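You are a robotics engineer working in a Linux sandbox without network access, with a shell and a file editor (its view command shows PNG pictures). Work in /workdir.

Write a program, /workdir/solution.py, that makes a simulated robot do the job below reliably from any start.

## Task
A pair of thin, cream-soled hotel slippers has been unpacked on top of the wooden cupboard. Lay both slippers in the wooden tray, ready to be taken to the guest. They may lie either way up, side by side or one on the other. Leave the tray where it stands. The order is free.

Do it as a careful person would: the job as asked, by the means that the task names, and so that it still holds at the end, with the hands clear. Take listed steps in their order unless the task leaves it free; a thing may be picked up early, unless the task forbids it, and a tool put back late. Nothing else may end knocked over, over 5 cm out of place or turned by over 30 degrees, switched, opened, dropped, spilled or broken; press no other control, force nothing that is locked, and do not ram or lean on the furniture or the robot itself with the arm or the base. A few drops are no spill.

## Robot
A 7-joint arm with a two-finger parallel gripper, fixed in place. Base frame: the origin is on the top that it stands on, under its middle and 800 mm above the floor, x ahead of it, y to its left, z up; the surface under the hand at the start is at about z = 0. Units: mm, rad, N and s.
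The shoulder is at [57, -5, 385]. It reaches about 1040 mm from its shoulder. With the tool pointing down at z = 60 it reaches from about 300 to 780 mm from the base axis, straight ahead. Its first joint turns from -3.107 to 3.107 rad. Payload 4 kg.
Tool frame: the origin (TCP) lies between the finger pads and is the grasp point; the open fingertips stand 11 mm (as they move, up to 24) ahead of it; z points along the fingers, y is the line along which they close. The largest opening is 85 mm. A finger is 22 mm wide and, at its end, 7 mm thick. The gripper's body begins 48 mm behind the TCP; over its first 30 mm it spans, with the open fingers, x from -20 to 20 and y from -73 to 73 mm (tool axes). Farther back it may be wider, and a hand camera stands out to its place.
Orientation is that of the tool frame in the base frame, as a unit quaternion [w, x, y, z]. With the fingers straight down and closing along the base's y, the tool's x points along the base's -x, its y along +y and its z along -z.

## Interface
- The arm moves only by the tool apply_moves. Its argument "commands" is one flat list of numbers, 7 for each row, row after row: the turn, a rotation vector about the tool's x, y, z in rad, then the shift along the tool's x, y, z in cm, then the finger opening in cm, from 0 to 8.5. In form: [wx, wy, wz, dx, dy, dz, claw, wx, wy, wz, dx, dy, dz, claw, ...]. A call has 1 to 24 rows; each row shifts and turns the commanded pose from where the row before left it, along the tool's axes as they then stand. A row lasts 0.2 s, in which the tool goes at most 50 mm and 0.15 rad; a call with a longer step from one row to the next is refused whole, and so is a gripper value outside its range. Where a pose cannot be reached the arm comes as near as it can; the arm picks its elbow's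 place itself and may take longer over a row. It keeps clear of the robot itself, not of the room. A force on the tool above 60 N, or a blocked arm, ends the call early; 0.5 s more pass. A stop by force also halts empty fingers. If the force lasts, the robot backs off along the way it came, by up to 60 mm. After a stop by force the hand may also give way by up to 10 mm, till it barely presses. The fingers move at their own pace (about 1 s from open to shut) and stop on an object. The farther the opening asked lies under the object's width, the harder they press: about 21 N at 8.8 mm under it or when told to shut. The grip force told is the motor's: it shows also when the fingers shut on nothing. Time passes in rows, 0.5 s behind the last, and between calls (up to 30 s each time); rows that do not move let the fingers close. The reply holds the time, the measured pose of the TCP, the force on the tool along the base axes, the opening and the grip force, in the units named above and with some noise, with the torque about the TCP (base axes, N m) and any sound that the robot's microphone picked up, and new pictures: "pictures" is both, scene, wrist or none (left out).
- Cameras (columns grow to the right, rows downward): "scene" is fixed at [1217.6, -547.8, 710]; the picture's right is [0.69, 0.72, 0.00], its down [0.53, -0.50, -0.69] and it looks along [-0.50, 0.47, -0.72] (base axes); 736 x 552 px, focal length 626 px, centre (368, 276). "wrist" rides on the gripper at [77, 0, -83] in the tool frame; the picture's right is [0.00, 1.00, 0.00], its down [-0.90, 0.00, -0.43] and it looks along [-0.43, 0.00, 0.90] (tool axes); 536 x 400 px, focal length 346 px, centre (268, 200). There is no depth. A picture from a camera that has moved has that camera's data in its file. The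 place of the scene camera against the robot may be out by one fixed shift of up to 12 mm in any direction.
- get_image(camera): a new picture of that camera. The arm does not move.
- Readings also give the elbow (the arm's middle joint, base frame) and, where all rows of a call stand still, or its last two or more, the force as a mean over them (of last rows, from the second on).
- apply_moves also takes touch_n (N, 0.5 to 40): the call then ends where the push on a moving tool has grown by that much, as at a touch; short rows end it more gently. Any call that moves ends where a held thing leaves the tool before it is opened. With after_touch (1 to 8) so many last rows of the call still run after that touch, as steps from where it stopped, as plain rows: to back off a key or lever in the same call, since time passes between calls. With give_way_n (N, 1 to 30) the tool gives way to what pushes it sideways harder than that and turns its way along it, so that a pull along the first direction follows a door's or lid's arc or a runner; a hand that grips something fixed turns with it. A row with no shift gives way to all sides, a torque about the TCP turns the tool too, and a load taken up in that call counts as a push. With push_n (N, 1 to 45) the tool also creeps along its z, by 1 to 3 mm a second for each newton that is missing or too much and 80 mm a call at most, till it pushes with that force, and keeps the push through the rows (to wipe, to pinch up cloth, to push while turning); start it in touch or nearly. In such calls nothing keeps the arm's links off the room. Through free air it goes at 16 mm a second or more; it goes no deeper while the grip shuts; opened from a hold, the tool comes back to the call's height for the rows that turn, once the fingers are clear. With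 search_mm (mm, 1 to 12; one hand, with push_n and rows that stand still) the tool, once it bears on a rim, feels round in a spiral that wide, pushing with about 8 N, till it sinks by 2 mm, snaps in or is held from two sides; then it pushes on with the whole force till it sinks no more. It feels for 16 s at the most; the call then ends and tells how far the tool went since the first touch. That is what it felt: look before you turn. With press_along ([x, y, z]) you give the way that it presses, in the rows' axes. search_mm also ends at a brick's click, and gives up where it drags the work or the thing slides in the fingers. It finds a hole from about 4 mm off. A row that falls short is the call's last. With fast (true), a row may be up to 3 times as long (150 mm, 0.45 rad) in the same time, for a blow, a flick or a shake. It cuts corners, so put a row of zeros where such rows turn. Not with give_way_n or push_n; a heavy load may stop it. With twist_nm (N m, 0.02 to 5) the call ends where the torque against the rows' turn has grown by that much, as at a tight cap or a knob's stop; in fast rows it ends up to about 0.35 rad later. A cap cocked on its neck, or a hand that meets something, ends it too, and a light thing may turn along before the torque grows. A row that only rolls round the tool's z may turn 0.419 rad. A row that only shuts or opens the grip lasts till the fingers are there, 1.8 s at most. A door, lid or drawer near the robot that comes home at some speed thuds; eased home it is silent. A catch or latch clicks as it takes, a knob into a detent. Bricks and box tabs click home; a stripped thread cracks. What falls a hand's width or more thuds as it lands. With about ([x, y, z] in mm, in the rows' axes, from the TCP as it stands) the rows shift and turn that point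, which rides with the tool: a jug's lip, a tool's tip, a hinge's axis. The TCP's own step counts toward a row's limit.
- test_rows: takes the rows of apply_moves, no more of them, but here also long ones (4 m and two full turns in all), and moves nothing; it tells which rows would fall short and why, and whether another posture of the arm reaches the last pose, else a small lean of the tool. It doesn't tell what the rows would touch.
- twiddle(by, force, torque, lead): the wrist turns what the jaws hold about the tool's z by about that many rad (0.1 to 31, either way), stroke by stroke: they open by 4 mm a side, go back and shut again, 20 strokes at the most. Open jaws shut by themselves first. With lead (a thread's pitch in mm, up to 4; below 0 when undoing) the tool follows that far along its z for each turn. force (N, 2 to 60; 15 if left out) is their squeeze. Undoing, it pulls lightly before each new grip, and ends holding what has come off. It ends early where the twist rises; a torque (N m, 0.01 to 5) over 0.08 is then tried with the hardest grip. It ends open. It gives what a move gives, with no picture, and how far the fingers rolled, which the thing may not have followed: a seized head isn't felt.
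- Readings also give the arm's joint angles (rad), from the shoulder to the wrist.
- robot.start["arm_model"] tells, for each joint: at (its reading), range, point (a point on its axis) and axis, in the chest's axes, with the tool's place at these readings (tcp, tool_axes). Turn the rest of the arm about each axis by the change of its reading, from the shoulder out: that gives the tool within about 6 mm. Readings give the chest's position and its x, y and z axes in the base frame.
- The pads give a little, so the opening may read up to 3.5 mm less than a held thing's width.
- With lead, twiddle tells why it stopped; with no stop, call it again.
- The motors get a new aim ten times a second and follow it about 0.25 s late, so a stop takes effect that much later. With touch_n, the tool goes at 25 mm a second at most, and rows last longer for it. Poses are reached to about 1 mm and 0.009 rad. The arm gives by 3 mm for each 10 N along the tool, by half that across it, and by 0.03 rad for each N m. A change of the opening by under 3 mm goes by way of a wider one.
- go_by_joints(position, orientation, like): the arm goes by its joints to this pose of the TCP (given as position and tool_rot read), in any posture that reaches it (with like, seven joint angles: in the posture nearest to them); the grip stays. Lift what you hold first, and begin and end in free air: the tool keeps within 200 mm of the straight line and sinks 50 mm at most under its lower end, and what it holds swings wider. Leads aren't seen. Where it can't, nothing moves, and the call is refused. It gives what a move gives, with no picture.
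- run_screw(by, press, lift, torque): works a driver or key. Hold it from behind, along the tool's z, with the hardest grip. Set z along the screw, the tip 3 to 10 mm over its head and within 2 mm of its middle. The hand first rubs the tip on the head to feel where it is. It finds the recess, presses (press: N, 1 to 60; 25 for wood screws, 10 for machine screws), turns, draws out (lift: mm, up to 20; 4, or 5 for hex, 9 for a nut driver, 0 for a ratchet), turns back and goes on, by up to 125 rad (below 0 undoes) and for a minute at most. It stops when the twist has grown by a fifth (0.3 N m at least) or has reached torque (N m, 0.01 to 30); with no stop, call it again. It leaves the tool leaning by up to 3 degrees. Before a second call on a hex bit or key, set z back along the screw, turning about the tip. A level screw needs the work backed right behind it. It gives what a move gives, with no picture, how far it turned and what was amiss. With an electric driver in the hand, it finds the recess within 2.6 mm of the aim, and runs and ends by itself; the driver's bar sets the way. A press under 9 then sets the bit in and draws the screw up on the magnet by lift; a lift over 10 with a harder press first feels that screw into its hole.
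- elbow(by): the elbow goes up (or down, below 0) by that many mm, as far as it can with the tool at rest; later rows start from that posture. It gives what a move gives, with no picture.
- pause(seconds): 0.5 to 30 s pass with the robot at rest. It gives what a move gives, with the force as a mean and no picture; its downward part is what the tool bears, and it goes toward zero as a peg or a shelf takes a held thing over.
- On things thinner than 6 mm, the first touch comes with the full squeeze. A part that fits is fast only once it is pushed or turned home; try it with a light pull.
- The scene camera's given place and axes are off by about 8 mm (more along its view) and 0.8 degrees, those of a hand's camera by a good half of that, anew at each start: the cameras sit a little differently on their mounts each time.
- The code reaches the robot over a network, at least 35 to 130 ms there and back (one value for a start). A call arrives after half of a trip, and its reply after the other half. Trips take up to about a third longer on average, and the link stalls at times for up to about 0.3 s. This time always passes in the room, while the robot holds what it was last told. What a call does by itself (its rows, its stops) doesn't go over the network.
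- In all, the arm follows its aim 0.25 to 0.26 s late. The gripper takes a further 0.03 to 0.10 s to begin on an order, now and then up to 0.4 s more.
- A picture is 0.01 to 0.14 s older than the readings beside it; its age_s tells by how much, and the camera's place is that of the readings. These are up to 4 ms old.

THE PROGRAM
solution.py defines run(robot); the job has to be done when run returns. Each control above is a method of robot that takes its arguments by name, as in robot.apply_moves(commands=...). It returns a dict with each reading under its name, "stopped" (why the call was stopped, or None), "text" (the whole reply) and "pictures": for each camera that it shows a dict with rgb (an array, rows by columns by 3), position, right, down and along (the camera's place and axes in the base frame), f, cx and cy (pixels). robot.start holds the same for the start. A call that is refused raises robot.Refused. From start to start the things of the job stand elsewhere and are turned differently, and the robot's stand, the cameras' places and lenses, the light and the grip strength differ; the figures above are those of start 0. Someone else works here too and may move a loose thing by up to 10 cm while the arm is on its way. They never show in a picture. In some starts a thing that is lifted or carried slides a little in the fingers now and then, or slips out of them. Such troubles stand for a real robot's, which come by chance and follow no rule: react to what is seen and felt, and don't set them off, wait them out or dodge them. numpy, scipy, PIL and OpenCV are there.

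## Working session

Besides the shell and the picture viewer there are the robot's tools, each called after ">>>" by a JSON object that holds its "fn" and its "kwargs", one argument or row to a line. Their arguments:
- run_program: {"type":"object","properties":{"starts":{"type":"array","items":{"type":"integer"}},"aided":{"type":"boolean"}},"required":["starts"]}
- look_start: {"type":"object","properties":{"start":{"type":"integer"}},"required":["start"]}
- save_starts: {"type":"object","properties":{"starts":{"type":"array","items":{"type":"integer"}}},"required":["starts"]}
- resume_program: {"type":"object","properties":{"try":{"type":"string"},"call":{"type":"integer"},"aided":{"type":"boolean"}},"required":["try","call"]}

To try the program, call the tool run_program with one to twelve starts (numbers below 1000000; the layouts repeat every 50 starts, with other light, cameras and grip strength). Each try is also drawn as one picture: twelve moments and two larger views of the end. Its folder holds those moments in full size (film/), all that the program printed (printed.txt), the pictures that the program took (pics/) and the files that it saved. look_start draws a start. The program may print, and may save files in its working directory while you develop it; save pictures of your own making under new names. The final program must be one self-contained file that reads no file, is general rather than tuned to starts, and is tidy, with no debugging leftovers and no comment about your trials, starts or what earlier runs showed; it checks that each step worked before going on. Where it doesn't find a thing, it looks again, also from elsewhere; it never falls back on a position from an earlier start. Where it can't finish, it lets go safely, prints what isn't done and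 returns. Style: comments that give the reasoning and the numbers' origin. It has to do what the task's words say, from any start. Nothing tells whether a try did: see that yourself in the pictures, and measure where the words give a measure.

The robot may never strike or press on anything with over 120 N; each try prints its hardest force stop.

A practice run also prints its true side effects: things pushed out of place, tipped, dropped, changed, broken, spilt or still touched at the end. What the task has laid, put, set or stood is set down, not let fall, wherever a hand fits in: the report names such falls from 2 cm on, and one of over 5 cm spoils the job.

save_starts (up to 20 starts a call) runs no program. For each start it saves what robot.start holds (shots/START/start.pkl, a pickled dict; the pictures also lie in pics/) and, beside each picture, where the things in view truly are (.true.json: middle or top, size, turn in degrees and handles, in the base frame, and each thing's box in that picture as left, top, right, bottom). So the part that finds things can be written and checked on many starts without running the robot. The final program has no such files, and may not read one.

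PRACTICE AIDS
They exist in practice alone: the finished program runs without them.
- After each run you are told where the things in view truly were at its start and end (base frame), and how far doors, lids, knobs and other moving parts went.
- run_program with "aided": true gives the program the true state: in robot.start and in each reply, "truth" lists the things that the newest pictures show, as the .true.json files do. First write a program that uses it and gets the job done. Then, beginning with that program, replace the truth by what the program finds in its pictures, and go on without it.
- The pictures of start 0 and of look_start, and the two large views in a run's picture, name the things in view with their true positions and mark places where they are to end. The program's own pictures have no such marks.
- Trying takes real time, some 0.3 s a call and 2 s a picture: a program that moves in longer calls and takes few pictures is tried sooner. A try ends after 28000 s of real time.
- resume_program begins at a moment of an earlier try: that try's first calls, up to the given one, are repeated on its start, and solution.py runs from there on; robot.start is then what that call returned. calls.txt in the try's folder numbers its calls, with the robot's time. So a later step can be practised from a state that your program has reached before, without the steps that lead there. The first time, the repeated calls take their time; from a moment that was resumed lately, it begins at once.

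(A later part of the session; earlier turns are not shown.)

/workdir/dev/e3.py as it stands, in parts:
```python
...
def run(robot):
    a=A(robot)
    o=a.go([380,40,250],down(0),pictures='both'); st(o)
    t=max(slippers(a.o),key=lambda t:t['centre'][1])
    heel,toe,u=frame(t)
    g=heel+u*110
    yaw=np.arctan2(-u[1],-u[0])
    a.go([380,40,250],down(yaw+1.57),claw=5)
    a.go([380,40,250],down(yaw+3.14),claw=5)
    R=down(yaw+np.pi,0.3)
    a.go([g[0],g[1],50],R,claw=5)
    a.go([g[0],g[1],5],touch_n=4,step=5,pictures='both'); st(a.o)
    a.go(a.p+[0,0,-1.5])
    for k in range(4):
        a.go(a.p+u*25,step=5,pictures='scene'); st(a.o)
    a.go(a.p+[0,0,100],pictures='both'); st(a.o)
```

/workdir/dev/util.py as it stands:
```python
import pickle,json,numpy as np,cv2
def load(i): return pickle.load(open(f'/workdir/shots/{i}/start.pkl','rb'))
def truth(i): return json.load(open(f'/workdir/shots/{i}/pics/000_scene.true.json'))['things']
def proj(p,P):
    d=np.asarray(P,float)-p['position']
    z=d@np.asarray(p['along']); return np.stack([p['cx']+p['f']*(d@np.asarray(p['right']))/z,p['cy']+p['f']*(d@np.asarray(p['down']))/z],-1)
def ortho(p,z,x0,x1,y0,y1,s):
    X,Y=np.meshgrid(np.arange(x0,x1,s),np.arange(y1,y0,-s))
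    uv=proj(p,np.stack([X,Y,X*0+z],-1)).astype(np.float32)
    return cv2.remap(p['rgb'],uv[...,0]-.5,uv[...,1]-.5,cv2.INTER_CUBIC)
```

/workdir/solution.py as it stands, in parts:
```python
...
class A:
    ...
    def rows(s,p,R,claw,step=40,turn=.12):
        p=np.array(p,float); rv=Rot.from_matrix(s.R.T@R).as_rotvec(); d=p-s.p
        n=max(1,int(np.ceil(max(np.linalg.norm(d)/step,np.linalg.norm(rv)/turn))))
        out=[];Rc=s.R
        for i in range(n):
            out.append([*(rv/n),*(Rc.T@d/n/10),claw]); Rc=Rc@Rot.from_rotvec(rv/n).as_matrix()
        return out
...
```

>>> {"fn": "run_program", "kwargs": {
  "starts": [23,8,6],
  "aided": true
}}

```text
start 23: the program ran to its end; ended at 27 s after 12 calls; force stops 0; side effects: none; picture: runs/006_start23/film.png
truly, at the start (base frame, mm): grey-edged slipper middle [362.0, -28.0, 6.0]; tea tray top [688.0, 68.0, 9.0], turned 87.0 degrees; grey-edged slipper middle [358.0, 119.0, 6.0]; wooden tray middle [688.0, 68.0, 31.0], turned 87.0 degrees
truly, at the end (base frame, mm): grey-edged slipper middle [362.0, -28.0, 6.0]; tea tray top [688.0, 68.0, 9.0], turned 87.0 degrees; grey-edged slipper middle [269.0, 113.0, 6.0]; top amenity cupboard drawer middle [550.0, 4.0, -170.0], slid to 0.0 (shut 0.0, open 308.0); wooden tray middle [688.0, 68.0, 31.0], turned 87.0 degrees
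truly, parts that move: top amenity cupboard drawer slides from 0 (shut) to 308 (open) mm: 0 at the start, 0 to 0 on the way, 0 at the end
-0.2, 0.4] T [0.01, 0.03, 0.02] gap 85.1 gf 0.0 elb [191.6, -91.7, 775.0] stop None
     S heel[228. -48.   5.] toe[472. -12.   6.] T[688.0, 68.0, 9.0] 87.0 S heel[492. 127.   5.] toe[247. 114.   6.]
go t 4.7 p [379.6  40.4 249.4] z [0.0, -0.0, -1.0] F [0.0, 0.5, 0.7] T [-0.01, 0.03, 0.01] gap 50.3 gf 0.0 elb [408.7, -234.6, 408.2] stop None
go t 5.4 p [378.4  41.6 249.9] z [0.0, -0.0, -1.0] F [-1.0, -0.3, 0.3] T [0.0, -0.01, 0.02] gap 50.3 gf 0.1 elb [409.1, -234.1, 408.4] stop None
go t 6.2 p [377.9  42.1 248.5] z [0.0, -0.0, -1.0] F [-0.7, -0.4, -0.2] T [-0.04, 0.0, -0.01] gap 50.3 gf 0.1 elb [411.3, -236.4, 407.9] stop None
go t 17.0 p [381.9 112.2  30.4] z [0.0, -0.0, -1.0] F [-0.7, 0.0, 2.8] T [0.01, 0.09, 0.01] gap 50.3 gf 0.1 elb [426.6, -197.5, 326.1] stop stopped in row 24: the force on the tool changed by as much as was asked; the commanded pose now lies on the row's line, as far along as the tool got
     S heel[228. -48.   5.] toe[472. -12.   6.] T[688.0, 68.0, 9.0] 87.0 S heel[492. 126.   4.] toe[247. 114.   8.]
go t 17.8 p [381.4 112.1  30.1] z [0.0, -0.0, -1.0] F [0.3, 0.3, 4.1] T [-0.02, 0.15, 0.02] gap 50.9 gf 0.7 elb [426.6, -197.5, 326.1] stop None
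go t 20.1 p [354.  110.   29.8] z [-0.0, -0.0, -1.0] F [-3.0, -0.1, 5.8] T [0.01, 0.26, 0.01] gap 51.7 gf 3.2 elb [427.7, -195.2, 323.9] stop None
     S heel[228. -48.   5.] toe[472. -12.   6.] T[688.0, 68.0, 9.0] 87.0 S heel[468. 123.   4.] toe[223. 112.  10.]
go t 21.9 p [330.9 108.3  29.1] z [0.0, -0.0, -1.0] F [2.1, 0.4, 3.1] T [0.01, -0.01, -0.03] gap 48.7 gf 0.4 elb [430.5, -188.3, 318.8] stop None
     S heel[228. -48.   5.] toe[472. -12.   6.] T[688.0, 68.0, 9.0] 87.0 S heel[455. 122.   4.] toe[209. 110.   8.]
go t 23.6 p [305.8 106.   29.3] z [0.0, -0.0, -1.0] F [1.8, -0.2, 3.6] T [0.02, 0.04, -0.03] gap 48.7 gf 0.2 elb [434.3, -179.4, 312.4] stop None
     S heel[228. -48.   5.] toe[472. -12.   6.] T[688.0, 68.0, 9.0] 87.0 S heel[430. 120.   4.] toe[184. 108.   8.]
go t 25.4 p [280.6 105.9  29.1] z [0.0, -0.0, -1.0] F [1.3, -1.0, 2.9] T [-0.01, 0.01, 0.0] gap 48.7 gf 0.4 elb [439.7, -162.0, 306.4] stop None
     S heel[228. -48.   5.] toe[472. -12.   6.] T[688.0, 68.0, 9.0] 87.0 S heel[404. 120.   4.] toe[159. 108.   8.]
go t 27.1 p [280.2 107.4 127.9] z [0.01, -0.0, -1.0] F [-0.1, -0.2, -0.4] T [0.0, -0.02, -0.02] gap 49.9 gf 0.0 elb [451.3, -153.2, 413.8] stop None
     S heel[228. -48.   5.] toe[472. -12.   6.] T[688.0, 68.0, 9.0] 87.0 S heel[404. 119.   4.] toe[158. 108.   6.]

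start 8: the program ran to its end; ended at 26 s after 12 calls; force stops 0; side effects: none; picture: runs/006_start8/film.png
truly, at the start (base frame, mm): grey-edged slipper middle [307.0, -44.0, 6.0]; tea tray top [515.0, 58.0, 14.0], turned -97.0 degrees; grey-edged slipper middle [284.0, 114.0, 6.0]; wooden tray middle [516.0, 58.0, 36.0], turned -97.0 degrees
truly, at the end (base frame, mm): grey-edged slipper middle [307.0, -44.0, 6.0]; tea tray top [515.0, 58.0, 14.0], turned -97.0 degrees; grey-edged slipper middle [229.0, 117.0, 6.0]; wooden tray middle [516.0, 58.0, 36.0], turned -97.0 degrees; top amenity cupboard drawer middle [500.0, 3.0, -170.0], slid to 0.0 (shut 0.0, open 308.0)
truly, parts that move: top amenity cupboard drawer slides from 0 (shut) to 308 (open) mm: 0 at the start, 0 to 0 on the way, 0 at the end
 0.0, 0.02] gap 85.2 gf 0.0 elb [171.7, -13.5, 788.7] stop None
     S heel[177. -80.   8.] toe[414. -14.   4.] T[515.0, 58.0, 14.0] -97.0 S heel[418. 112.   4.] toe[172. 115.   6.]
go t 5.2 p [381.8  39.9 249.7] z [0.0, 0.0, -1.0] F [-0.2, 0.7, -0.2] T [-0.02, 0.02, -0.01] gap 50.3 gf 0.0 elb [402.5, -239.6, 422.7] stop None
go t 6.0 p [380.4  41.  249.6] z [0.0, -0.0, -1.0] F [0.6, -0.1, 0.0] T [0.02, 0.01, 0.01] gap 50.3 gf 0.0 elb [409.6, -233.5, 409.9] stop None
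go t 6.9 p [378.4  42.5 247.9] z [0.0, -0.0, -1.0] F [-1.0, -0.4, 0.0] T [-0.03, 0.01, -0.02] gap 50.3 gf 0.0 elb [410.4, -232.9, 406.7] stop None
go t 18.0 p [316.4 106.9  29.8] z [0.0, -0.0, -1.0] F [1.3, -0.5, 3.9] T [0.01, 0.05, 0.01] gap 50.3 gf 0.1 elb [433.2, -182.8, 322.1] stop stopped in row 24: the force on the tool changed by as much as was asked; the commanded pose now lies on the row's line, as far along as the tool got
     S heel[177. -80.   8.] toe[414. -14.   4.] T[515.0, 58.0, 14.0] -97.0 S heel[418. 113.   4.] toe[172. 115.   9.]
go t 18.9 p [316.4 106.8  29.7] z [0.0, -0.0, -1.0] F [0.8, -1.4, 2.3] T [0.01, 0.02, 0.01] gap 50.3 gf 0.1 elb [432.8, -184.6, 325.6] stop None
go t 20.7 p [291.1 107.   29. ] z [0.0, -0.0, -1.0] F [1.7, -0.3, 2.3] T [-0.03, 0.03, -0.01] gap 50.9 gf 0.1 elb [441.2, -168.3, 317.2] stop None
     S heel[177. -80.   8.] toe[414. -14.   4.] T[515.0, 58.0, 14.0] -97.0 S heel[397. 114.   4.] toe[151. 115.  10.]
go t 22.6 p [266.  107.9  28.7] z [0.0, -0.0, -1.0] F [0.0, -0.2, 1.8] T [-0.02, 0.03, 0.01] gap 50.9 gf 0.1 elb [448.9, -145.1, 312.1] stop None
     S heel[177. -80.   8.] toe[414. -14.   4.] T[515.0, 58.0, 14.0] -97.0 S heel[373. 115.   4.] toe[127. 116.  10.]
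go t 23.6 p [261.8 108.3  28.7] z [-0.0, -0.0, -1.0] F [0.5, 0.2, 2.4] T [0.01, 0.09, -0.03] gap 50.9 gf 0.0 elb [438.4, -141.5, 268.5] stop None
     S heel[177. -80.   8.] toe[414. -14.   4.] T[515.0, 58.0, 14.0] -97.0 S heel[367. 115.   4.] toe[121. 116.  10.]
go t 24.7 p [258.6 109.   28.6] z [-0.01, -0.01, -1.0] F [0.3, -0.5, 2.6] T [-0.01, 0.05, 0.01] gap 50.9 gf 0.6 elb [441.8, -135.5, 268.9] stop None
     S heel[177. -80.   8.] toe[414. -14.   4.] T[515.0, 58.0, 14.0] -97.0 S heel[364. 116.   4.] toe[118. 117.  10.]
go t 25.5 p [259.1 110.3  50. ] z [-0.01, -0.01, -1.0] F [-0.6, -0.3, 0.0] T [0.0, -0.02, -0.03] gap 50.3 gf 0.1 elb [455.6, -131.2, 326.5] stop None
     S heel[177. -80.   8.] toe[414. -14.   4.] T[515.0, 58.0, 14.0] -97.0 S heel[364. 116.   4.] toe[118. 117.   6.]

start 6: the program ran to its end; ended at 22 s after 11 calls; force stops 0; side effects: none; picture: runs/006_start6/film.png
truly, at the start (base frame, mm): grey-edged slipper middle [326.0, -36.0, 6.0]; tea tray top [600.0, 39.0, 13.0], turned 104.0 degrees; grey-edged slipper middle [329.0, 125.0, 6.0]; wooden tray middle [600.0, 39.0, 35.0], turned 104.0 degrees; top amenity cupboard drawer middle [550.0, 3.0, -170.0], slid to 0.0 (shut 0.0, open 308.0)
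truly, at the end (base frame, mm): grey-edged slipper middle [276.0, -46.0, 6.0]; tea tray top [530.0, 38.0, 13.0], turned 112.0 degrees; grey-edged slipper middle [237.0, 109.0, 6.0]; wooden tray middle [530.0, 38.0, 35.0], turned 112.0 degrees; top amenity cupboard drawer middle [550.0, 3.0, -170.0], slid to 0.0 (shut 0.0, open 308.0)
truly, parts that move: top amenity cupboard drawer slides from 0 (shut) to 308 (open) mm: 0 at the start, 0 to 0 on the way, 0 at the end
] gap 85.2 gf 0.0 elb [162.3, 100.0, 780.2] stop None
     S heel[193. -56.   5.] toe[436. -18.   6.] T[600.0, 39.0, 13.0] 104.0 S heel[461. 150.   4.] toe[220. 105.   8.]
go t 5.2 p [381.8  39.5 248.7] z [-0.0, -0.0, -1.0] F [-0.4, -0.4, 0.3] T [-0.02, 0.0, -0.02] gap 50.4 gf 0.1 elb [168.9, 53.0, 786.7] stop None
go t 8.6 p [380.4  39.6 250.2] z [0.0, 0.0, -1.0] F [0.2, 0.2, -0.1] T [0.01, -0.01, 0.03] gap 50.4 gf 0.0 elb [170.2, 17.8, 790.1] stop None
go t 10.5 p [351.3 132.9  49.9] z [-0.29, -0.06, -0.96] F [-0.3, 0.2, -0.4] T [0.01, -0.01, 0.02] gap 50.4 gf 0.0 elb [368.1, 115.7, 652.1] stop None
go t 12.4 p [352.  128.4  29.8] z [-0.29, -0.05, -0.96] F [-1.0, -0.1, 1.9] T [0.01, 0.02, 0.0] gap 50.4 gf 0.5 elb [380.1, 119.1, 634.3] stop stopped in row 7: the force on the tool changed by as much as was asked; the commanded pose now lies on the row's line, as far along as the tool got
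     S heel[193. -56.   5.] toe[436. -18.   6.] T[600.0, 39.0, 13.0] 104.0 S heel[461. 150.   4.] toe[220. 105.  11.]
go t 13.2 p [352.3 128.7  29.1] z [-0.29, -0.05, -0.96] F [-1.4, -0.8, 4.8] T [0.01, 0.02, 0.01] gap 50.4 gf 0.4 elb [377.4, 119.9, 630.6] stop None
go t 14.9 p [332.8 124.7  29.8] z [-0.28, -0.05, -0.96] F [4.2, 1.3, 3.1] T [0.01, -0.12, 0.02] gap 50.4 gf 0.3 elb [376.3, 117.8, 636.5] stop None
     S heel[193. -56.   5.] toe[436. -18.   6.] T[587.0, 37.0, 13.0] 105.0 S heel[445. 142.   4.] toe[202. 106.  10.]
go t 16.7 p [308.5 120.1  29.5] z [-0.28, -0.05, -0.96] F [5.3, 0.3, 3.0] T [0.02, -0.11, -0.1] gap 50.4 gf 0.4 elb [369.9, 117.0, 638.6] stop None
     S heel[178. -58.   5.] toe[422. -24.   6.] T[569.0, 37.0, 13.0] 108.0 S heel[422. 136.   4.] toe[178. 102.  10.]
go t 18.5 p [281.9 115.4  29.8] z [-0.28, -0.05, -0.96] F [3.3, 0.1, 3.2] T [-0.01, -0.08, -0.1] gap 50.4 gf 0.8 elb [371.6, 121.1, 642.5] stop None
     S heel[160. -61.   5.] toe[404. -28.   6.] T[548.0, 37.0, 13.0] 110.0 S heel[395. 131.   4.] toe[150.  98.  10.]
go t 20.3 p [258.3 111.2  29.6] z [-0.28, -0.05, -0.96] F [4.2, 0.5, 3.0] T [0.05, -0.12, -0.14] gap 50.4 gf 0.3 elb [373.6, 120.5, 638.9] stop None
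     S heel[142. -64.   4.] toe[386. -32.   6.] T[530.0, 38.0, 13.0] 112.0 S heel[371. 126.   4.] toe[128.  94.  10.]
go t 21.5 p [255.6 111.8 128.2] z [-0.29, -0.05, -0.96] F [0.3, 0.2, -0.4] T [0.01, 0.02, -0.01] gap 50.4 gf 0.0 elb [280.9, 93.9, 731.3] stop None
     S heel[142. -64.   4.] toe[386. -32.   6.] T[530.0, 38.0, 13.0] 112.0 S heel[371. 126.   4.] toe[127.  96.   8.]
```

```bash
cd /workdir; cat > dev/lay.py <<'E'
import sys; sys.path.insert(0,'dev')
from util import *
W=np.array([0,47,75,92,103,110,114,115,115,114,111,106,100,96,91,88,86,84,76,62,40,0])/2
Sx=np.array([0,5,15,25,35,45,55,65,85,95,115,135,155,175,195,215,235,245,255,265,273,278])
def frame(t):
    c=np.array(t['corners']); d=[np.linalg.norm(c[i]-c[(i+1)%4]) for i in range(4)]
    i=int(np.argmin(d)); heel=(c[i]+c[(i+1)%4])/2; toe=(c[(i+2)%4]+c[(i+3)%4])/2
    u=toe-heel; u[2]=0; u/=np.linalg.norm(u); return heel,toe,u
tiles=[]
for i in [6,7,8,10,14,15,16,21,27,29,30,31,32,36,40,44,46,47,34,41]:
    p=load(i)['pictures']['scene']; s=2.2
    o=ortho(p,5,-80,-80+490*s,-320,-320+300*s,s)[:300,:490].copy()
    f=lambda P:np.int32(np.c_[(P[:,0]+80)/s,(-320+300*s-P[:,1])/s])
    for t in truth(i):
        if 'slipper' in t['name']:
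            h,to,u=frame(t); v=np.array([-u[1],u[0],0]); tip=to+u*16
            P=np.r_[tip-Sx[:,None]*u+W[:,None]*v,(tip-Sx[:,None]*u-W[:,None]*v)[::-1]]
            cv2.polylines(o,[f(P)],True,(0,255,255),1)
        if t['name']=='tea tray':
            a=np.radians(t['yaw']); u=np.array([np.cos(a),np.sin(a)]); v=np.array([-u[1],u[0]])
            P=np.array([t['top'][:2]+210*x*u+140*y*v for x,y in((1,1),(1,-1),(-1,-1),(-1,1))]); cv2.polylines(o,[f(P)],True,(255,255,0),1)
    cv2.circle(o,tuple(f(np.array([[60,0]]))[0]),int(235/s),(255,0,0),1); cv2.circle(o,tuple(f(np.array([[0,0]]))[0]),int(110/s),(255,0,255),1)
    cv2.putText(o,str(i),(5,290),0,0.8,(255,255,0),2); tiles.append(o)
cv2.imwrite('m0.png',np.vstack([np.hstack(tiles[r*4:r*4+4]) for r in range(5)])[:,:,::-1])
E
python3 dev/lay.py; python3 -c "
import sys; sys.path.insert(0,'dev')
from util import *
for i in (24,36,40,47,44):
    s=load(i); print(i,s['text'].replace('\n',' | ')); print(s['arm_model']['point'][:2], s['pictures']['scene']['position'])
"
```

```text
24 t: 0.0 | position: [-178.4, 331.5, 295.2] | tool_rot: [0.0, 0.0, 1.0, 0.001] | contact_force: [0.4, 0.3, -0.6] | wrist_torque: [-0.03, 0.04, -0.03] | finger_gap: 85.1 | grip_force: 0.1 | joint angles: [2.515, 0.368, 0.436, 1.817, -0.182, 0.995, 1.136] | elbow: [-60.0, 94.0, 775.1] | chest position: [0.1, 0.1, 384.7] | chest axes: [[1.0, 0.0, 0.0], [0.0, 1.0, 0.0], [0.0, 0.0, 1.0]]
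[[60.0, 0.0, -128.3], [63.2, 4.4, 0.0]] [612.2 987.2 759.4]
36 t: 0.0 | position: [477.5, -248.6, 348.3] | tool_rot: [0.0, 0.0, 1.0, -0.001] | contact_force: [-0.2, 0.6, 0.3] | wrist_torque: [0.01, 0.03, -0.04] | finger_gap: 85.0 | grip_force: 0.0 | joint angles: [-0.302, 0.475, 0.37, 1.45, -0.175, 1.25, -2.452] | elbow: [242.4, -62.6, 758.7] | chest position: [-0.1, 0.1, 384.7] | chest axes: [[1.0, -0.0002, 0.0], [0.0002, 1.0, 0.0], [0.0, 0.0, 1.0]]
[[60.0, 0.0, -128.3], [58.4, -5.1, 0.0]] [ 169.1 -525.2  629.1]
40 t: 0.0 | position: [415.0, 198.1, 270.8] | tool_rot: [0.0, 0.0, 1.0, 0.0] | contact_force: [0.6, -0.1, -0.1] | wrist_torque: [0.01, 0.06, 0.01] | finger_gap: 85.1 | grip_force: 0.1 | joint angles: [0.15, 0.438, -0.489, 1.834, 0.251, 0.929, 2.389] | elbow: [235.3, 19.7, 767.7] | chest position: [0.1, 0.1, 384.9] | chest axes: [[1.0, 0.0, 0.0], [0.0, 1.0, 0.0], [0.0, 0.0, 1.0]]
[[60.0, 0.0, -128.3], [60.8, -5.3, 0.0]] [1126.2   81.   708.8]
47 t: 0.0 | position: [420.3, -335.4, 245.2] | tool_rot: [0.0, 0.0, 1.0, 0.0] | contact_force: [0.3, -0.3, 0.3] | wrist_torque: [-0.01, 0.01, 0.0] | finger_gap: 85.1 | grip_force: 0.0 | joint angles: [-0.679, 0.59, 0.113, 1.592, -0.077, 0.965, -2.325] | elbow: [239.2, -151.4, 731.1] | chest position: [-0.0, 0.1, 384.8] | chest axes: [[1.0, -0.0002, 0.0], [0.0002, 1.0, 0.0], [0.0, 0.0, 1.0]]
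[[60.0, 0.0, -128.3], [56.6, -4.2, 0.0]] [1034.5 -211.3  733.6]
44 t: 0.0 | position: [500.4, 123.7, 303.6] | tool_rot: [0.0, 0.0, 1.0, 0.0] | contact_force: [-0.2, 0.1, -0.7] | wrist_torque: [-0.02, 0.03, 0.01] | finger_gap: 85.3 | grip_force: 0.0 | joint angles: [-0.236, 0.579, -0.801, 1.606, 0.445, 1.148, 2.471] | elbow: [280.9, -62.2, 738.4] | chest position: [-0.0, -0.1, 384.7] | chest axes: [[1.0, -0.0002, 0.0], [0.0002, 1.0, 0.0], [0.0, 0.0, 1.0]]
[[60.0, 0.0, -128.3], [58.7, -5.2, 0.0]] [ 282.  -583.1  614.6]
```

View /workdir/m0.png

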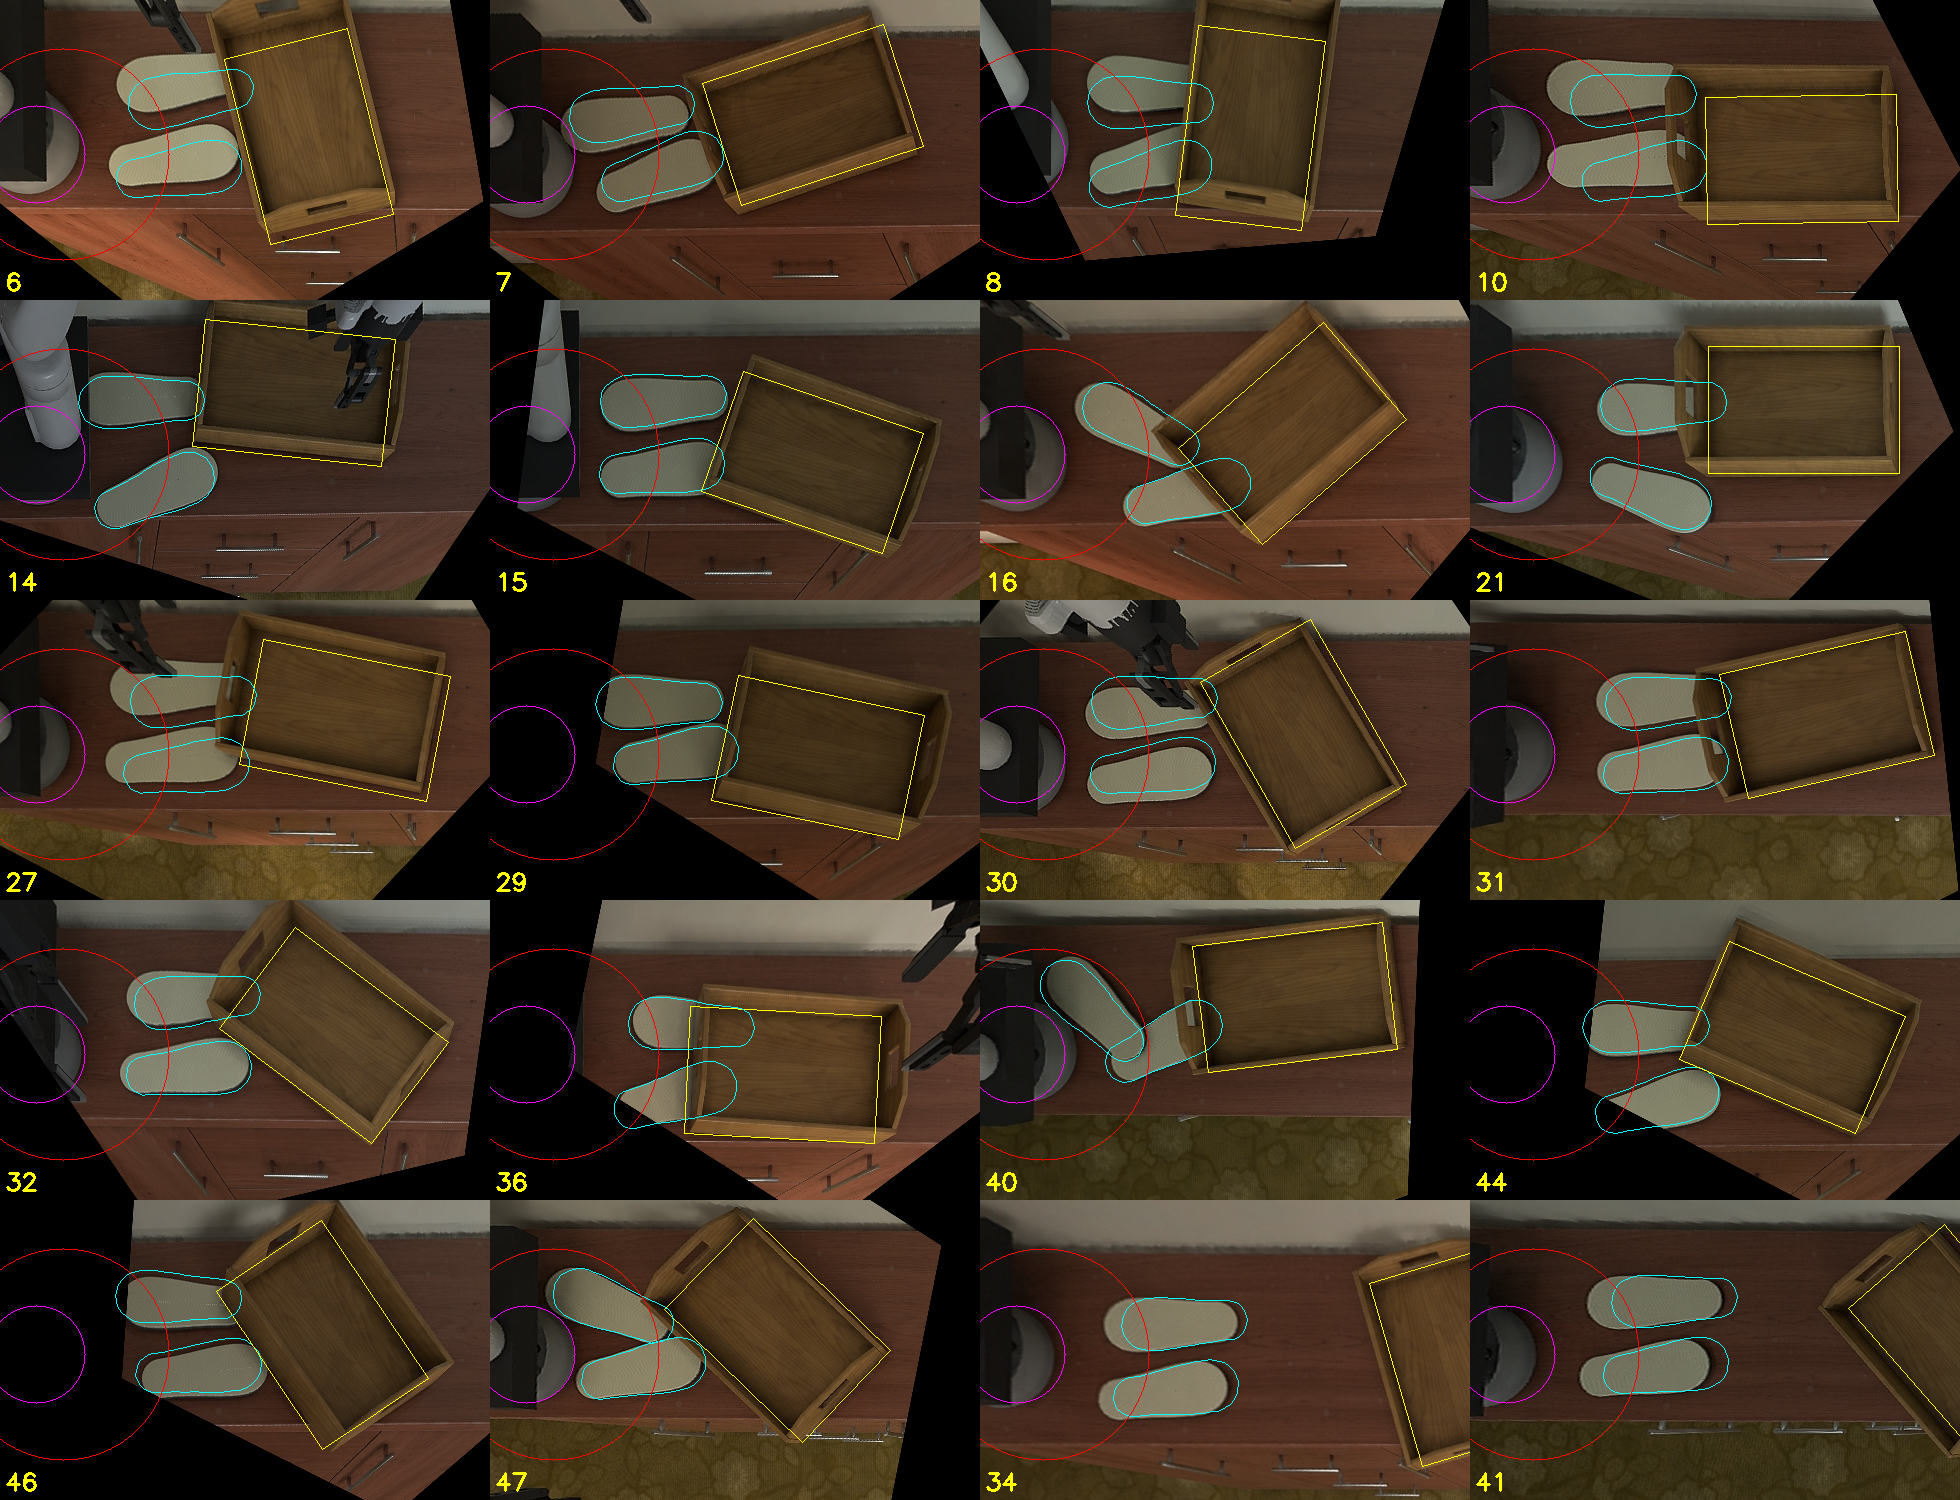

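```bash
cd /workdir; cat > dev/base.py <<'E'
import numpy as np, cv2, json
from scipy.spatial.transform import Rotation as Rot
np.set_printoptions(precision=1,suppress=True,linewidth=200)
def q2R(q): return Rot.from_quat([q[1],q[2],q[3],q[0]]).as_matrix()
def R2q(R):
    x,y,z,w=Rot.from_matrix(R).as_quat(); return [float(w),float(x),float(y),float(z)]
def rv(v): return Rot.from_rotvec(v).as_matrix()
def wrap(a): return (a+np.pi)%(2*np.pi)-np.pi
def ori(psi,lean=(0,0)):
    return rv([lean[1],-lean[0],0])@rv([0,0,psi])@np.diag([1.,-1,-1])
def az(p): return np.arctan2(p[1],p[0]-60)
def unit(a): return np.array([np.cos(a),np.sin(a),0])
def ang(u): return np.arctan2(u[1],u[0])
class A:
    def __init__(s,robot):
        s.r=robot; s.quiet=False; s.take(robot.start); s.claw=8.5 if robot.start['grip_force']<3 else 0
        q=robot.start['joint angles']; a=az(s.p); s.psi=a+q[6]+wrap(s.psi0-a-q[6])
    def take(s,o):
        s.o=o; s.p=np.array(o['position'],float); s.R=q2R(o['tool_rot'])
        z=s.R[:,2]; h=np.hypot(z[0],z[1]); s.lean=z[:2]/max(h,1e-9)*np.arctan2(h,-z[2])
        x=(rv([s.lean[1],-s.lean[0],0]).T@s.R)[:,0]; s.psi0=ang(x)
        if hasattr(s,'psi'): s.psi+=wrap(s.psi0-s.psi)
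        return o
    def log(s,tag):
        if s.quiet and not s.o['stopped']: return
        o=s.o; print(tag,'t',o['t'],'p',s.p,'psi%.2f'%s.psi,'F',o['contact_force'],'gap',o['finger_gap'],'gf',o['grip_force'],'elb',np.round(o['elbow']).astype(int).tolist(),'q',np.round(o['joint angles'],1).tolist(),(o['stopped'] or '')[:45])
    def path(s,W,tag='go',pictures=None,**k):
        p,psi,lean=s.p,s.psi,s.lean; rows=[];ps=[]; Rc=s.R
        for w in W:
            P=np.array(w['p'],float); Ps=w.get('psi',psi); L=np.array(w.get('lean',lean),float)[:2]; s.claw=w.get('claw',s.claw)
            n=max(w.get('n',1),int(np.ceil(max(np.linalg.norm(P-p)/w.get('step',40),np.hypot(Ps-psi,np.linalg.norm(L-lean))/w.get('turn',.12)))))
            for i in range(1,n+1):
                R=ori(psi+(Ps-psi)*i/n,lean+(L-lean)*i/n)
                rows.append([*Rot.from_matrix(Rc.T@R).as_rotvec(),*(Rc.T@(P-p)/n/10),s.claw]); Rc=R; ps.append(psi+(Ps-psi)*i/n)
            p,psi,lean=P,Ps,L
        while rows:
            kk=dict(k)
            if pictures and len(rows)<=24: kk['pictures']=pictures
            s.psi=ps[:24][-1]
            s.take(s.r.apply_moves(commands=[float(x) for r in rows[:24] for x in r],**kk)); rows=rows[24:]; ps=ps[24:]
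            if s.o['stopped']: break
        s.log(tag); return s.o
    def go(s,p,psi=None,lean=None,claw=None,step=40,turn=.12,**k):
        w=dict(p=p,step=step,turn=turn)
        if psi is not None: w['psi']=psi
        if lean is not None: w['lean']=lean
        if claw is not None: w['claw']=claw
        return s.path([w],**k)
    def grip(s,claw,n=1,tag='grip',**k):
        s.claw=claw; s.take(s.r.apply_moves(commands=[0,0,0,0,0,0,claw]*n,**k)); s.log(tag); return s.o
def slippers(o): return [t for t in o['truth'] if 'slipper' in t['name']]
def tray(o): return [t for t in o['truth'] if 'tea' in t['name']][0]
def frame(t):
    c=np.array(t['corners']); 
    d=[np.linalg.norm(c[i]-c[(i+1)%4]) for i in range(4)]
    i=int(np.argmin(d)); heel=(c[i]+c[(i+1)%4])/2; toe=(c[(i+2)%4]+c[(i+3)%4])/2
    u=toe-heel; u[2]=0; u/=np.linalg.norm(u); return heel,toe,u
def st(o):
    s=''
    for t in o['truth']:
        if 'slipper' in t['name']:
            h,to,u=frame(t); s+=' S heel%s toe%s'%(h.round(),to.round())
        if 'tea' in t['name']: s+=' T%s %s'%(t['top'],t['yaw'])
    print('   ',s)
E
cat > dev/e4.py <<'E'
def run(robot):
    a=A(robot)
    o=a.go([380,40,250],0,(0,0),claw=4,pictures='scene'); st(o)
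    print(robot.test_rows(commands=[0,0,0,0,0,20,4, 0,0,6,0,0,0,4]))
    t=max(slippers(a.o),key=lambda t:t['centre'][1]); T=tray(robot.start)
    heel,toe,u=frame(t)
    c=np.array(T['top']); y=np.radians(T['yaw'])
    best=None
    for k in range(4):
        n=unit(y+k*np.pi/2); h=210 if k%2==0 else 140
        if best is None or n@u>best[0]@u: best=(n,h)
    n,h=best
    s=(h+22-(heel-c)@n)/(u@n); g=heel+u*s; print('overlap',s-22,g)
    psi=ang(-n)
    a.go([*(g+n*10)[:2],90],psi,(0,0))
    a.go([*(g+n*10)[:2],45],psi,(0,0))
    a.go([*(g+n*10)[:2],5],touch_n=3,step=5); z=a.p[2]
    a.go([*g[:2],z+8],pictures='both'); st(a.o)
    for k in range(6):
        a.path([dict(p=[*g[:2],z-1.5],n=2),dict(p=[*(g+n*22)[:2],z-1.5],n=4)],pictures='scene',tag='pull'); st(a.o)
        a.path([dict(p=[*(g+n*22)[:2],z+8],n=2),dict(p=[*g[:2],z+8],n=4)],pictures='scene',tag='back'); st(a.o)
    a.go(a.p+[0,0,100],pictures='both'); st(a.o)
E
cat dev/base.py dev/e4.py > solution.py
```

```text
(no output)
```

>>> {"fn": "run_program", "kwargs": {
  "starts": [6,21],
  "aided": true
}}

```text
start 6: the program ran to its end; ended at 35 s after 20 calls; force stops 0; side effects: none; picture: runs/007_start6/film.png
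truly, at the start (base frame, mm): grey-edged slipper middle [326.0, -36.0, 6.0]; tea tray top [600.0, 39.0, 13.0], turned 104.0 degrees; grey-edged slipper middle [329.0, 125.0, 6.0]; wooden tray middle [600.0, 39.0, 35.0], turned 104.0 degrees; top amenity cupboard drawer middle [550.0, 3.0, -170.0], slid to 0.0 (shut 0.0, open 308.0)
truly, at the end (base frame, mm): grey-edged slipper middle [326.0, -36.0, 6.0]; tea tray top [597.0, 38.0, 13.0], turned 104.0 degrees; grey-edged slipper middle [325.0, 122.0, 6.0]; wooden tray middle [597.0, 38.0, 35.0], turned 104.0 degrees; top amenity cupboard drawer middle [550.0, 3.0, -170.0], slid to 0.0 (shut 0.0, open 308.0)
truly, parts that move: top amenity cupboard drawer slides from 0 (shut) to 308 (open) mm: 0 at the start, 0 to 0 on the way, 0 at the end
2, -0.5] gap 40.8 gf 0.0 elb [363, 113, 657] q [0.4, 0.9, -0.0, 2.1, 0.0, 0.1, -0.2] 
     S heel[193. -56.   5.] toe[436. -18.   6.] T[597.0, 38.0, 13.0] 104.0 S heel[458. 148.   4.] toe[216. 103.   8.]
pull t 20.9 p [389.  134.2  28.4] psi0.25 F [2.7, 0.1, 2.5] gap 40.8 gf 0.4 elb [365, 116, 652] q [0.4, 0.9, -0.0, 2.2, 0.0, 0.1, -0.2] 
     S heel[193. -56.   5.] toe[436. -18.   6.] T[596.0, 38.0, 13.0] 104.0 S heel[457. 148.   4.] toe[216. 102.  11.]
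back t 22.7 p [406.2 138.3  34.1] psi0.25 F [0.4, 0.6, 0.0] gap 40.8 gf 0.1 elb [360, 113, 652] q [0.4, 0.9, -0.0, 2.1, 0.0, 0.1, -0.2] 
     S heel[193. -56.   5.] toe[436. -18.   6.] T[597.0, 38.0, 13.0] 104.0 S heel[457. 148.   4.] toe[216. 103.   8.]
pull t 24.5 p [388.5 135.8  28.6] psi0.25 F [3.1, 1.2, 1.1] gap 40.8 gf 0.0 elb [362, 119, 651] q [0.4, 0.9, -0.0, 2.2, 0.0, 0.1, -0.2] 
     S heel[193. -56.   5.] toe[436. -18.   6.] T[596.0, 38.0, 13.0] 104.0 S heel[457. 148.   4.] toe[216. 102.  12.]
back t 26.3 p [406.7 139.3  34.8] psi0.25 F [0.1, 0.2, 0.4] gap 40.8 gf 0.1 elb [362, 114, 656] q [0.4, 0.9, -0.0, 2.1, 0.0, 0.1, -0.2] 
     S heel[193. -56.   5.] toe[436. -18.   6.] T[597.0, 38.0, 13.0] 104.0 S heel[457. 148.   4.] toe[216. 102.   8.]
pull t 28.1 p [387.7 134.7  28.6] psi0.25 F [2.1, 1.0, 1.9] gap 41.4 gf 0.3 elb [364, 117, 649] q [0.4, 0.9, -0.0, 2.2, 0.0, 0.1, -0.2] 
     S heel[193. -56.   5.] toe[436. -18.   6.] T[596.0, 38.0, 13.0] 104.0 S heel[457. 148.   4.] toe[216. 102.  11.]
back t 29.9 p [405.6 140.2  34.6] psi0.25 F [0.0, 0.0, 0.3] gap 41.0 gf 0.1 elb [363, 112, 658] q [0.4, 0.9, -0.0, 2.1, 0.0, 0.1, -0.2] 
     S heel[193. -56.   5.] toe[436. -18.   6.] T[597.0, 38.0, 13.0] 104.0 S heel[457. 148.   4.] toe[216. 102.   8.]
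pull t 31.6 p [389.  133.6  28.4] psi0.25 F [2.5, 0.2, 2.8] gap 41.0 gf 0.8 elb [364, 113, 651] q [0.4, 0.9, -0.0, 2.2, 0.0, 0.1, -0.2] 
     S heel[193. -56.   5.] toe[436. -18.   6.] T[596.0, 38.0, 13.0] 104.0 S heel[457. 148.   4.] toe[216. 101.  11.]
back t 33.4 p [405.9 140.3  34.5] psi0.25 F [-0.4, -0.1, 0.2] gap 41.0 gf 0.1 elb [363, 114, 653] q [0.4, 0.9, -0.0, 2.1, 0.0, 0.1, -0.2] 
     S heel[193. -56.   5.] toe[436. -18.   6.] T[597.0, 38.0, 13.0] 104.0 S heel[457. 148.   4.] toe[216. 102.   8.]
go t 34.8 p [405.4 139.3 135.1] psi0.25 F [-0.4, 0.5, -0.2] gap 41.0 gf 0.1 elb [284, 79, 732] q [0.4, 0.6, -0.0, 2.1, 0.0, 0.4, -0.2] 
     S heel[193. -56.   5.] toe[436. -18.   6.] T[597.0, 38.0, 13.0] 104.0 S heel[457. 148.   4.] toe[216. 102.   8.]

start 21: the program ran to its end; ended at 36 s after 20 calls; force stops 0; side effects: none; picture: runs/007_start21/film.png
truly, at the start (base frame, mm): grey-edged slipper middle [328.0, -85.0, 6.0]; tea tray top [654.0, 98.0, 13.0], turned 0.0 degrees; grey-edged slipper middle [335.0, 111.0, 6.0]; wooden tray middle [654.0, 98.0, 35.0], turned 0.0 degrees
truly, at the end (base frame, mm): grey-edged slipper middle [328.0, -85.0, 6.0]; tea tray top [653.0, 98.0, 13.0], turned 0.0 degrees; grey-edged slipper middle [333.0, 111.0, 6.0]; wooden tray middle [653.0, 98.0, 35.0], turned 0.0 degrees; top amenity cupboard drawer middle [550.0, 3.0, -170.0], slid to 0.0 (shut 0.0, open 308.0)
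truly, parts that move: top amenity cupboard drawer slides from 0 (shut) to 308 (open) mm: 0 at the start, 0 to 0 on the way, 0 at the end
9.7 gf 0.1 elb [363, 113, 656] q [0.4, 0.9, 0.1, 2.1, -0.4, 0.2, 0.1] 
     S heel[201. -40.   5.] toe[ 433. -122.    6.] T[653.0, 98.0, 13.0] 0.0 S heel[468. 117.   4.] toe[222. 106.   8.]
pull t 21.5 p [403.1 114.6  28.2] psi-0.00 F [4.2, 0.6, 3.8] gap 40.2 gf 0.5 elb [368, 110, 650] q [0.4, 0.9, 0.1, 2.2, -0.4, 0.1, 0.1] 
     S heel[201. -40.   5.] toe[ 433. -122.    6.] T[653.0, 98.0, 13.0] 0.0 S heel[468. 117.   4.] toe[222. 106.  12.]
back t 23.3 p [419.4 115.   34.8] psi-0.00 F [0.9, 0.8, 0.2] gap 40.0 gf 0.0 elb [364, 110, 653] q [0.4, 0.9, 0.1, 2.1, -0.4, 0.2, 0.0] 
     S heel[201. -40.   5.] toe[ 433. -122.    6.] T[653.0, 98.0, 13.0] 0.0 S heel[468. 117.   4.] toe[222. 106.   8.]
pull t 25.1 p [402.7 114.8  28.3] psi-0.00 F [3.5, -0.1, 4.3] gap 40.5 gf 0.3 elb [367, 109, 651] q [0.4, 0.9, 0.1, 2.2, -0.4, 0.1, 0.0] 
     S heel[201. -40.   5.] toe[ 433. -122.    6.] T[653.0, 98.0, 13.0] 0.0 S heel[468. 117.   4.] toe[222. 106.  11.]
back t 26.9 p [419.9 115.6  36.3] psi-0.00 F [0.9, 0.1, 0.2] gap 40.1 gf 0.1 elb [362, 113, 657] q [0.4, 0.9, 0.1, 2.1, -0.4, 0.2, 0.0] 
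     S heel[201. -40.   5.] toe[ 433. -122.    6.] T[653.0, 98.0, 13.0] 0.0 S heel[468. 117.   4.] toe[222. 106.   8.]
pull t 28.8 p [403.  114.9  28.2] psi-0.00 F [3.6, 0.3, 3.5] gap 40.3 gf 0.6 elb [366, 110, 651] q [0.4, 0.9, 0.1, 2.2, -0.4, 0.1, 0.0] 
     S heel[201. -40.   5.] toe[ 433. -122.    6.] T[653.0, 98.0, 13.0] 0.0 S heel[468. 117.   4.] toe[222. 106.  11.]
back t 30.6 p [418.6 114.   34.6] psi-0.00 F [0.5, -0.5, 1.2] gap 39.9 gf 0.0 elb [365, 111, 653] q [0.4, 0.9, 0.1, 2.1, -0.4, 0.2, 0.0] 
     S heel[201. -40.   5.] toe[ 433. -122.    6.] T[653.0, 98.0, 13.0] 0.0 S heel[468. 117.   4.] toe[222. 106.   8.]
pull t 32.4 p [401.7 115.7  28.5] psi-0.00 F [1.9, -0.2, 3.2] gap 39.9 gf 0.0 elb [367, 110, 647] q [0.4, 0.9, 0.1, 2.1, -0.4, 0.1, 0.0] 
     S heel[201. -40.   5.] toe[ 433. -122.    6.] T[653.0, 98.0, 13.0] 0.0 S heel[468. 117.   4.] toe[222. 106.  11.]
back t 34.2 p [420.5 115.   35.6] psi-0.00 F [0.2, 0.9, -0.4] gap 39.9 gf 0.1 elb [362, 108, 656] q [0.4, 0.9, 0.1, 2.1, -0.4, 0.2, 0.0] 
     S heel[201. -40.   5.] toe[ 433. -122.    6.] T[653.0, 98.0, 13.0] 0.0 S heel[468. 117.   4.] toe[222. 106.   8.]
go t 35.5 p [421.  115.  136.2] psi-0.00 F [-0.2, -0.6, -0.2] gap 39.9 gf 0.0 elb [282, 103, 728] q [0.5, 0.6, 0.2, 2.1, -0.3, 0.5, -0.0] 
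     S heel[201. -40.   5.] toe[ 433. -122.    6.] T[653.0, 98.0, 13.0] 0.0 S heel[468. 117.   4.] toe[222. 106.   8.]
```

```bash
cd /workdir; for d in $(ls -d runs/*|tail -2); do echo $d; head -12 $d/printed.txt | cut -c1-600; done
```

```text
runs/007_start21
go t 6.6 p [380.4  39.5 249.9] psi-0.00 F [-0.1, -0.3, 0.0] gap 40.9 gf 0.0 elb [165, 41, 791] q [0.4, 0.3, 0.4, 2.1, -0.1, 0.8, 0.0] 
     S heel[201. -40.   5.] toe[ 433. -122.    6.] T[654.0, 98.0, 13.0] 0.0 S heel[469. 117.   4.] toe[224. 106.   8.]
{'stopped': None, 'text': 'would fall short: row 2 (row 2: joint 7 at its end (1 is at the shoulder); short by 2.0 mm and 1.571 rad; another posture of the arm reaches the last pose)', 'would fall short': 'row 2 (row 2: joint 7 at its end (1 is at the shoulder); short by 2.0 mm and 1.571 rad; another posture of the arm reaches the last pose)', 'truth': [{'name': 'grey-edged slipper', 'centre': [328.0, -85.0, 6.0], 'corners': [[446.0, -85.0, 6.0], [212.0, -9.0, 5.0], [190.0, -71.0, 5.0], [420.0, -160.0, 6.0]], 'top_z': 11.0}, {'name': 'tea tray', 'top': [654.0, 98.0, 13.0], 'size': [388.0, 248.
overlap 25.042967985631414 [422. 115.   4.]
go t 8.5 p [411.5 114.   89.3] psi-0.00 F [-0.1, -0.7, -0.6] gap 40.9 gf 0.1 elb [318, 115, 699] q [0.4, 0.7, 0.2, 2.1, -0.4, 0.3, 0.0] 
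go t 9.5 p [411.  115.6  44.6] psi-0.00 F [-0.3, 0.2, -0.2] gap 40.9 gf 0.1 elb [355, 116, 663] q [0.4, 0.8, 0.1, 2.1, -0.4, 0.2, 0.1] 
go t 11.2 p [412.7 117.   28.5] psi-0.00 F [-0.5, -0.5, 1.2] gap 40.9 gf 0.2 elb [367, 114, 647] q [0.4, 0.9, 0.1, 2.1, -0.4, 0.1, 0.1] stopped in row 5: the force on the tool chang
go t 11.9 p [421.3 113.4  36.6] psi-0.00 F [0.6, -0.4, -0.2] gap 40.9 gf 0.1 elb [364, 112, 656] q [0.4, 0.9, 0.1, 2.1, -0.4, 0.2, 0.1] 
     S heel[201. -40.   5.] toe[ 433. -122.    6.] T[654.0, 98.0, 13.0] 0.0 S heel[469. 117.   4.] toe[224. 106.   8.]
pull t 14.3 p [404.7 115.1  28.4] psi-0.00 F [3.9, 0.7, 4.7] gap 39.7 gf 0.3 elb [369, 109, 649] q [0.4, 0.9, 0.1, 2.1, -0.4, 0.1, 0.1] 
     S heel[201. -40.   5.] toe[ 433. -122.    6.] T[653.0, 98.0, 13.0] 0.0 S heel[468. 117.   4.] toe[222. 106.  12.]
back t 16.1 p [417.8 113.6  33.2] psi-0.00 F [0.2, 0.7, 0.7] gap 39.7 gf 0.1 elb [363, 110, 655] q [0.4, 0.9, 0.1, 2.1, -0.4, 0.2, 0.1] 
runs/007_start6
go t 6.6 p [379.8  39.7 250. ] psi0.01 F [0.3, -0.6, 0.3] gap 40.8 gf 0.1 elb [171, 9, 791] q [0.1, 0.3, 0.0, 2.1, -0.0, 0.7, -0.1] 
     S heel[193. -56.   5.] toe[436. -18.   6.] T[600.0, 39.0, 13.0] 104.0 S heel[461. 150.   4.] toe[220. 105.   8.]
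{'stopped': None, 'text': 'would fall short: row 2 (row 2: joint 7 at its end (1 is at the shoulder); short by 2.0 mm and 1.571 rad; another posture of the arm reaches the last pose)', 'would fall short': 'row 2 (row 2: joint 7 at its end (1 is at the shoulder); short by 2.0 mm and 1.571 rad; another posture of the arm reaches the last pose)', 'truth': [{'name': 'grey-edged slipper', 'centre': [326.0, -36.0, 6.0], 'corners': [[442.0, -58.0, 6.0], [430.0, 21.0, 6.0], [188.0, -24.0, 5.0], [198.0, -89.0, 5.0]], 'top_z': 11.0}, {'name': 'tea tray', 'top': [600.0, 39.0, 13.0], 'size': [388.0, 248.0
overlap 31.965370416338658 [407.9 139.7   4. ]
go t 8.4 p [398.6 138.9  87.7] psi0.24 F [0.1, 0.6, 0.6] gap 40.8 gf 0.0 elb [322, 98, 700] q [0.4, 0.7, -0.0, 2.1, 0.0, 0.3, -0.2] 
go t 9.4 p [398.6 136.9  45.8] psi0.25 F [0.1, -0.1, 0.2] gap 40.8 gf 0.1 elb [354, 107, 666] q [0.4, 0.8, -0.0, 2.1, 0.0, 0.2, -0.2] 
go t 11.2 p [397.6 136.2  28.5] psi0.25 F [0.8, -0.4, 2.7] gap 40.8 gf 0.1 elb [366, 115, 651] q [0.4, 0.9, -0.0, 2.1, 0.0, 0.1, -0.2] stopped in row 6: the force on the tool chang
go t 11.9 p [408.9 139.8  36.9] psi0.25 F [0.5, 0.7, 0.8] gap 40.8 gf 0.1 elb [362, 111, 658] q [0.4, 0.9, -0.0, 2.1, 0.0, 0.2, -0.2] 
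     S heel[193. -56.   5.] toe[436. -18.   6.] T[600.0, 39.0, 13.0] 104.0 S heel[461. 150.   4.] toe[220. 105.   8.]
pull t 13.7 p [390.3 135.5  28.5] psi0.25 F [3.8, -0.1, 2.8] gap 40.8 gf 0.2 elb [367, 118, 651] q [0.4, 0.9, -0.0, 2.2, 0.0, 0.1, -0.2] 
     S heel[193. -56.   5.] toe[436. -18.   6.] T[599.0, 38.0, 13.0] 104.0 S heel[460. 149.   4.] toe[218. 104.  11.]
back t 15.5 p [403.8 139.3  34.4] psi0.25 F [-0.8, -0.5, -0.8] gap 40.8 gf 0.1 elb [363, 112, 656] q [0.4, 0.9, -0.0, 2.1, 0.0, 0.1, -0.2] 
```

```bash
cd /workdir; python3 - <<'E'
s=open('dev/base.py').read()
s=s.replace("s.psi=a+q[6]+wrap(s.psi0-a-q[6])\n","s.psi=a+q[6]+wrap(s.psi0-a-q[6]); s.cmd=(s.p,s.psi,s.lean)\n")
s=s.replace("p,psi,lean=s.p,s.psi,s.lean; rows=[];ps=[]; Rc=s.R","p,psi,lean=s.cmd; rows=[];ps=[]; Rc=ori(psi,lean)")
s=s.replace("""            if s.o['stopped']: break
        s.log""","""            if s.o['stopped']: break
        s.cmd=(s.p,s.psi,s.lean) if s.o['stopped'] or 'push_n' in k else (p,psi,lean)
        s.log""")
s=s.replace("gap',o['finger_gap']","gap',o['finger_gap']").replace("'elb',np.round(o['elbow']).astype(int).tolist(),'q',np.round(o['joint angles'],1).tolist(),","*(['q',np.round(o['joint angles'],1).tolist()] if s.q else []),")
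s=s.replace("s.quiet=False;","s.quiet=False; s.q=False;")
open('dev/base.py','w').write(s)
s=open('dev/e4.py').read()
s=s.replace("z-1.5","z-3").replace("    print(robot.test_rows(commands=[0,0,0,0,0,20,4, 0,0,6,0,0,0,4]))\n","").replace("range(6)","range(4)").replace("z+8","z+6")
open('dev/e4.py','w').write(s)
E
cat dev/base.py dev/e4.py > solution.py
```

```text
(no output)
```

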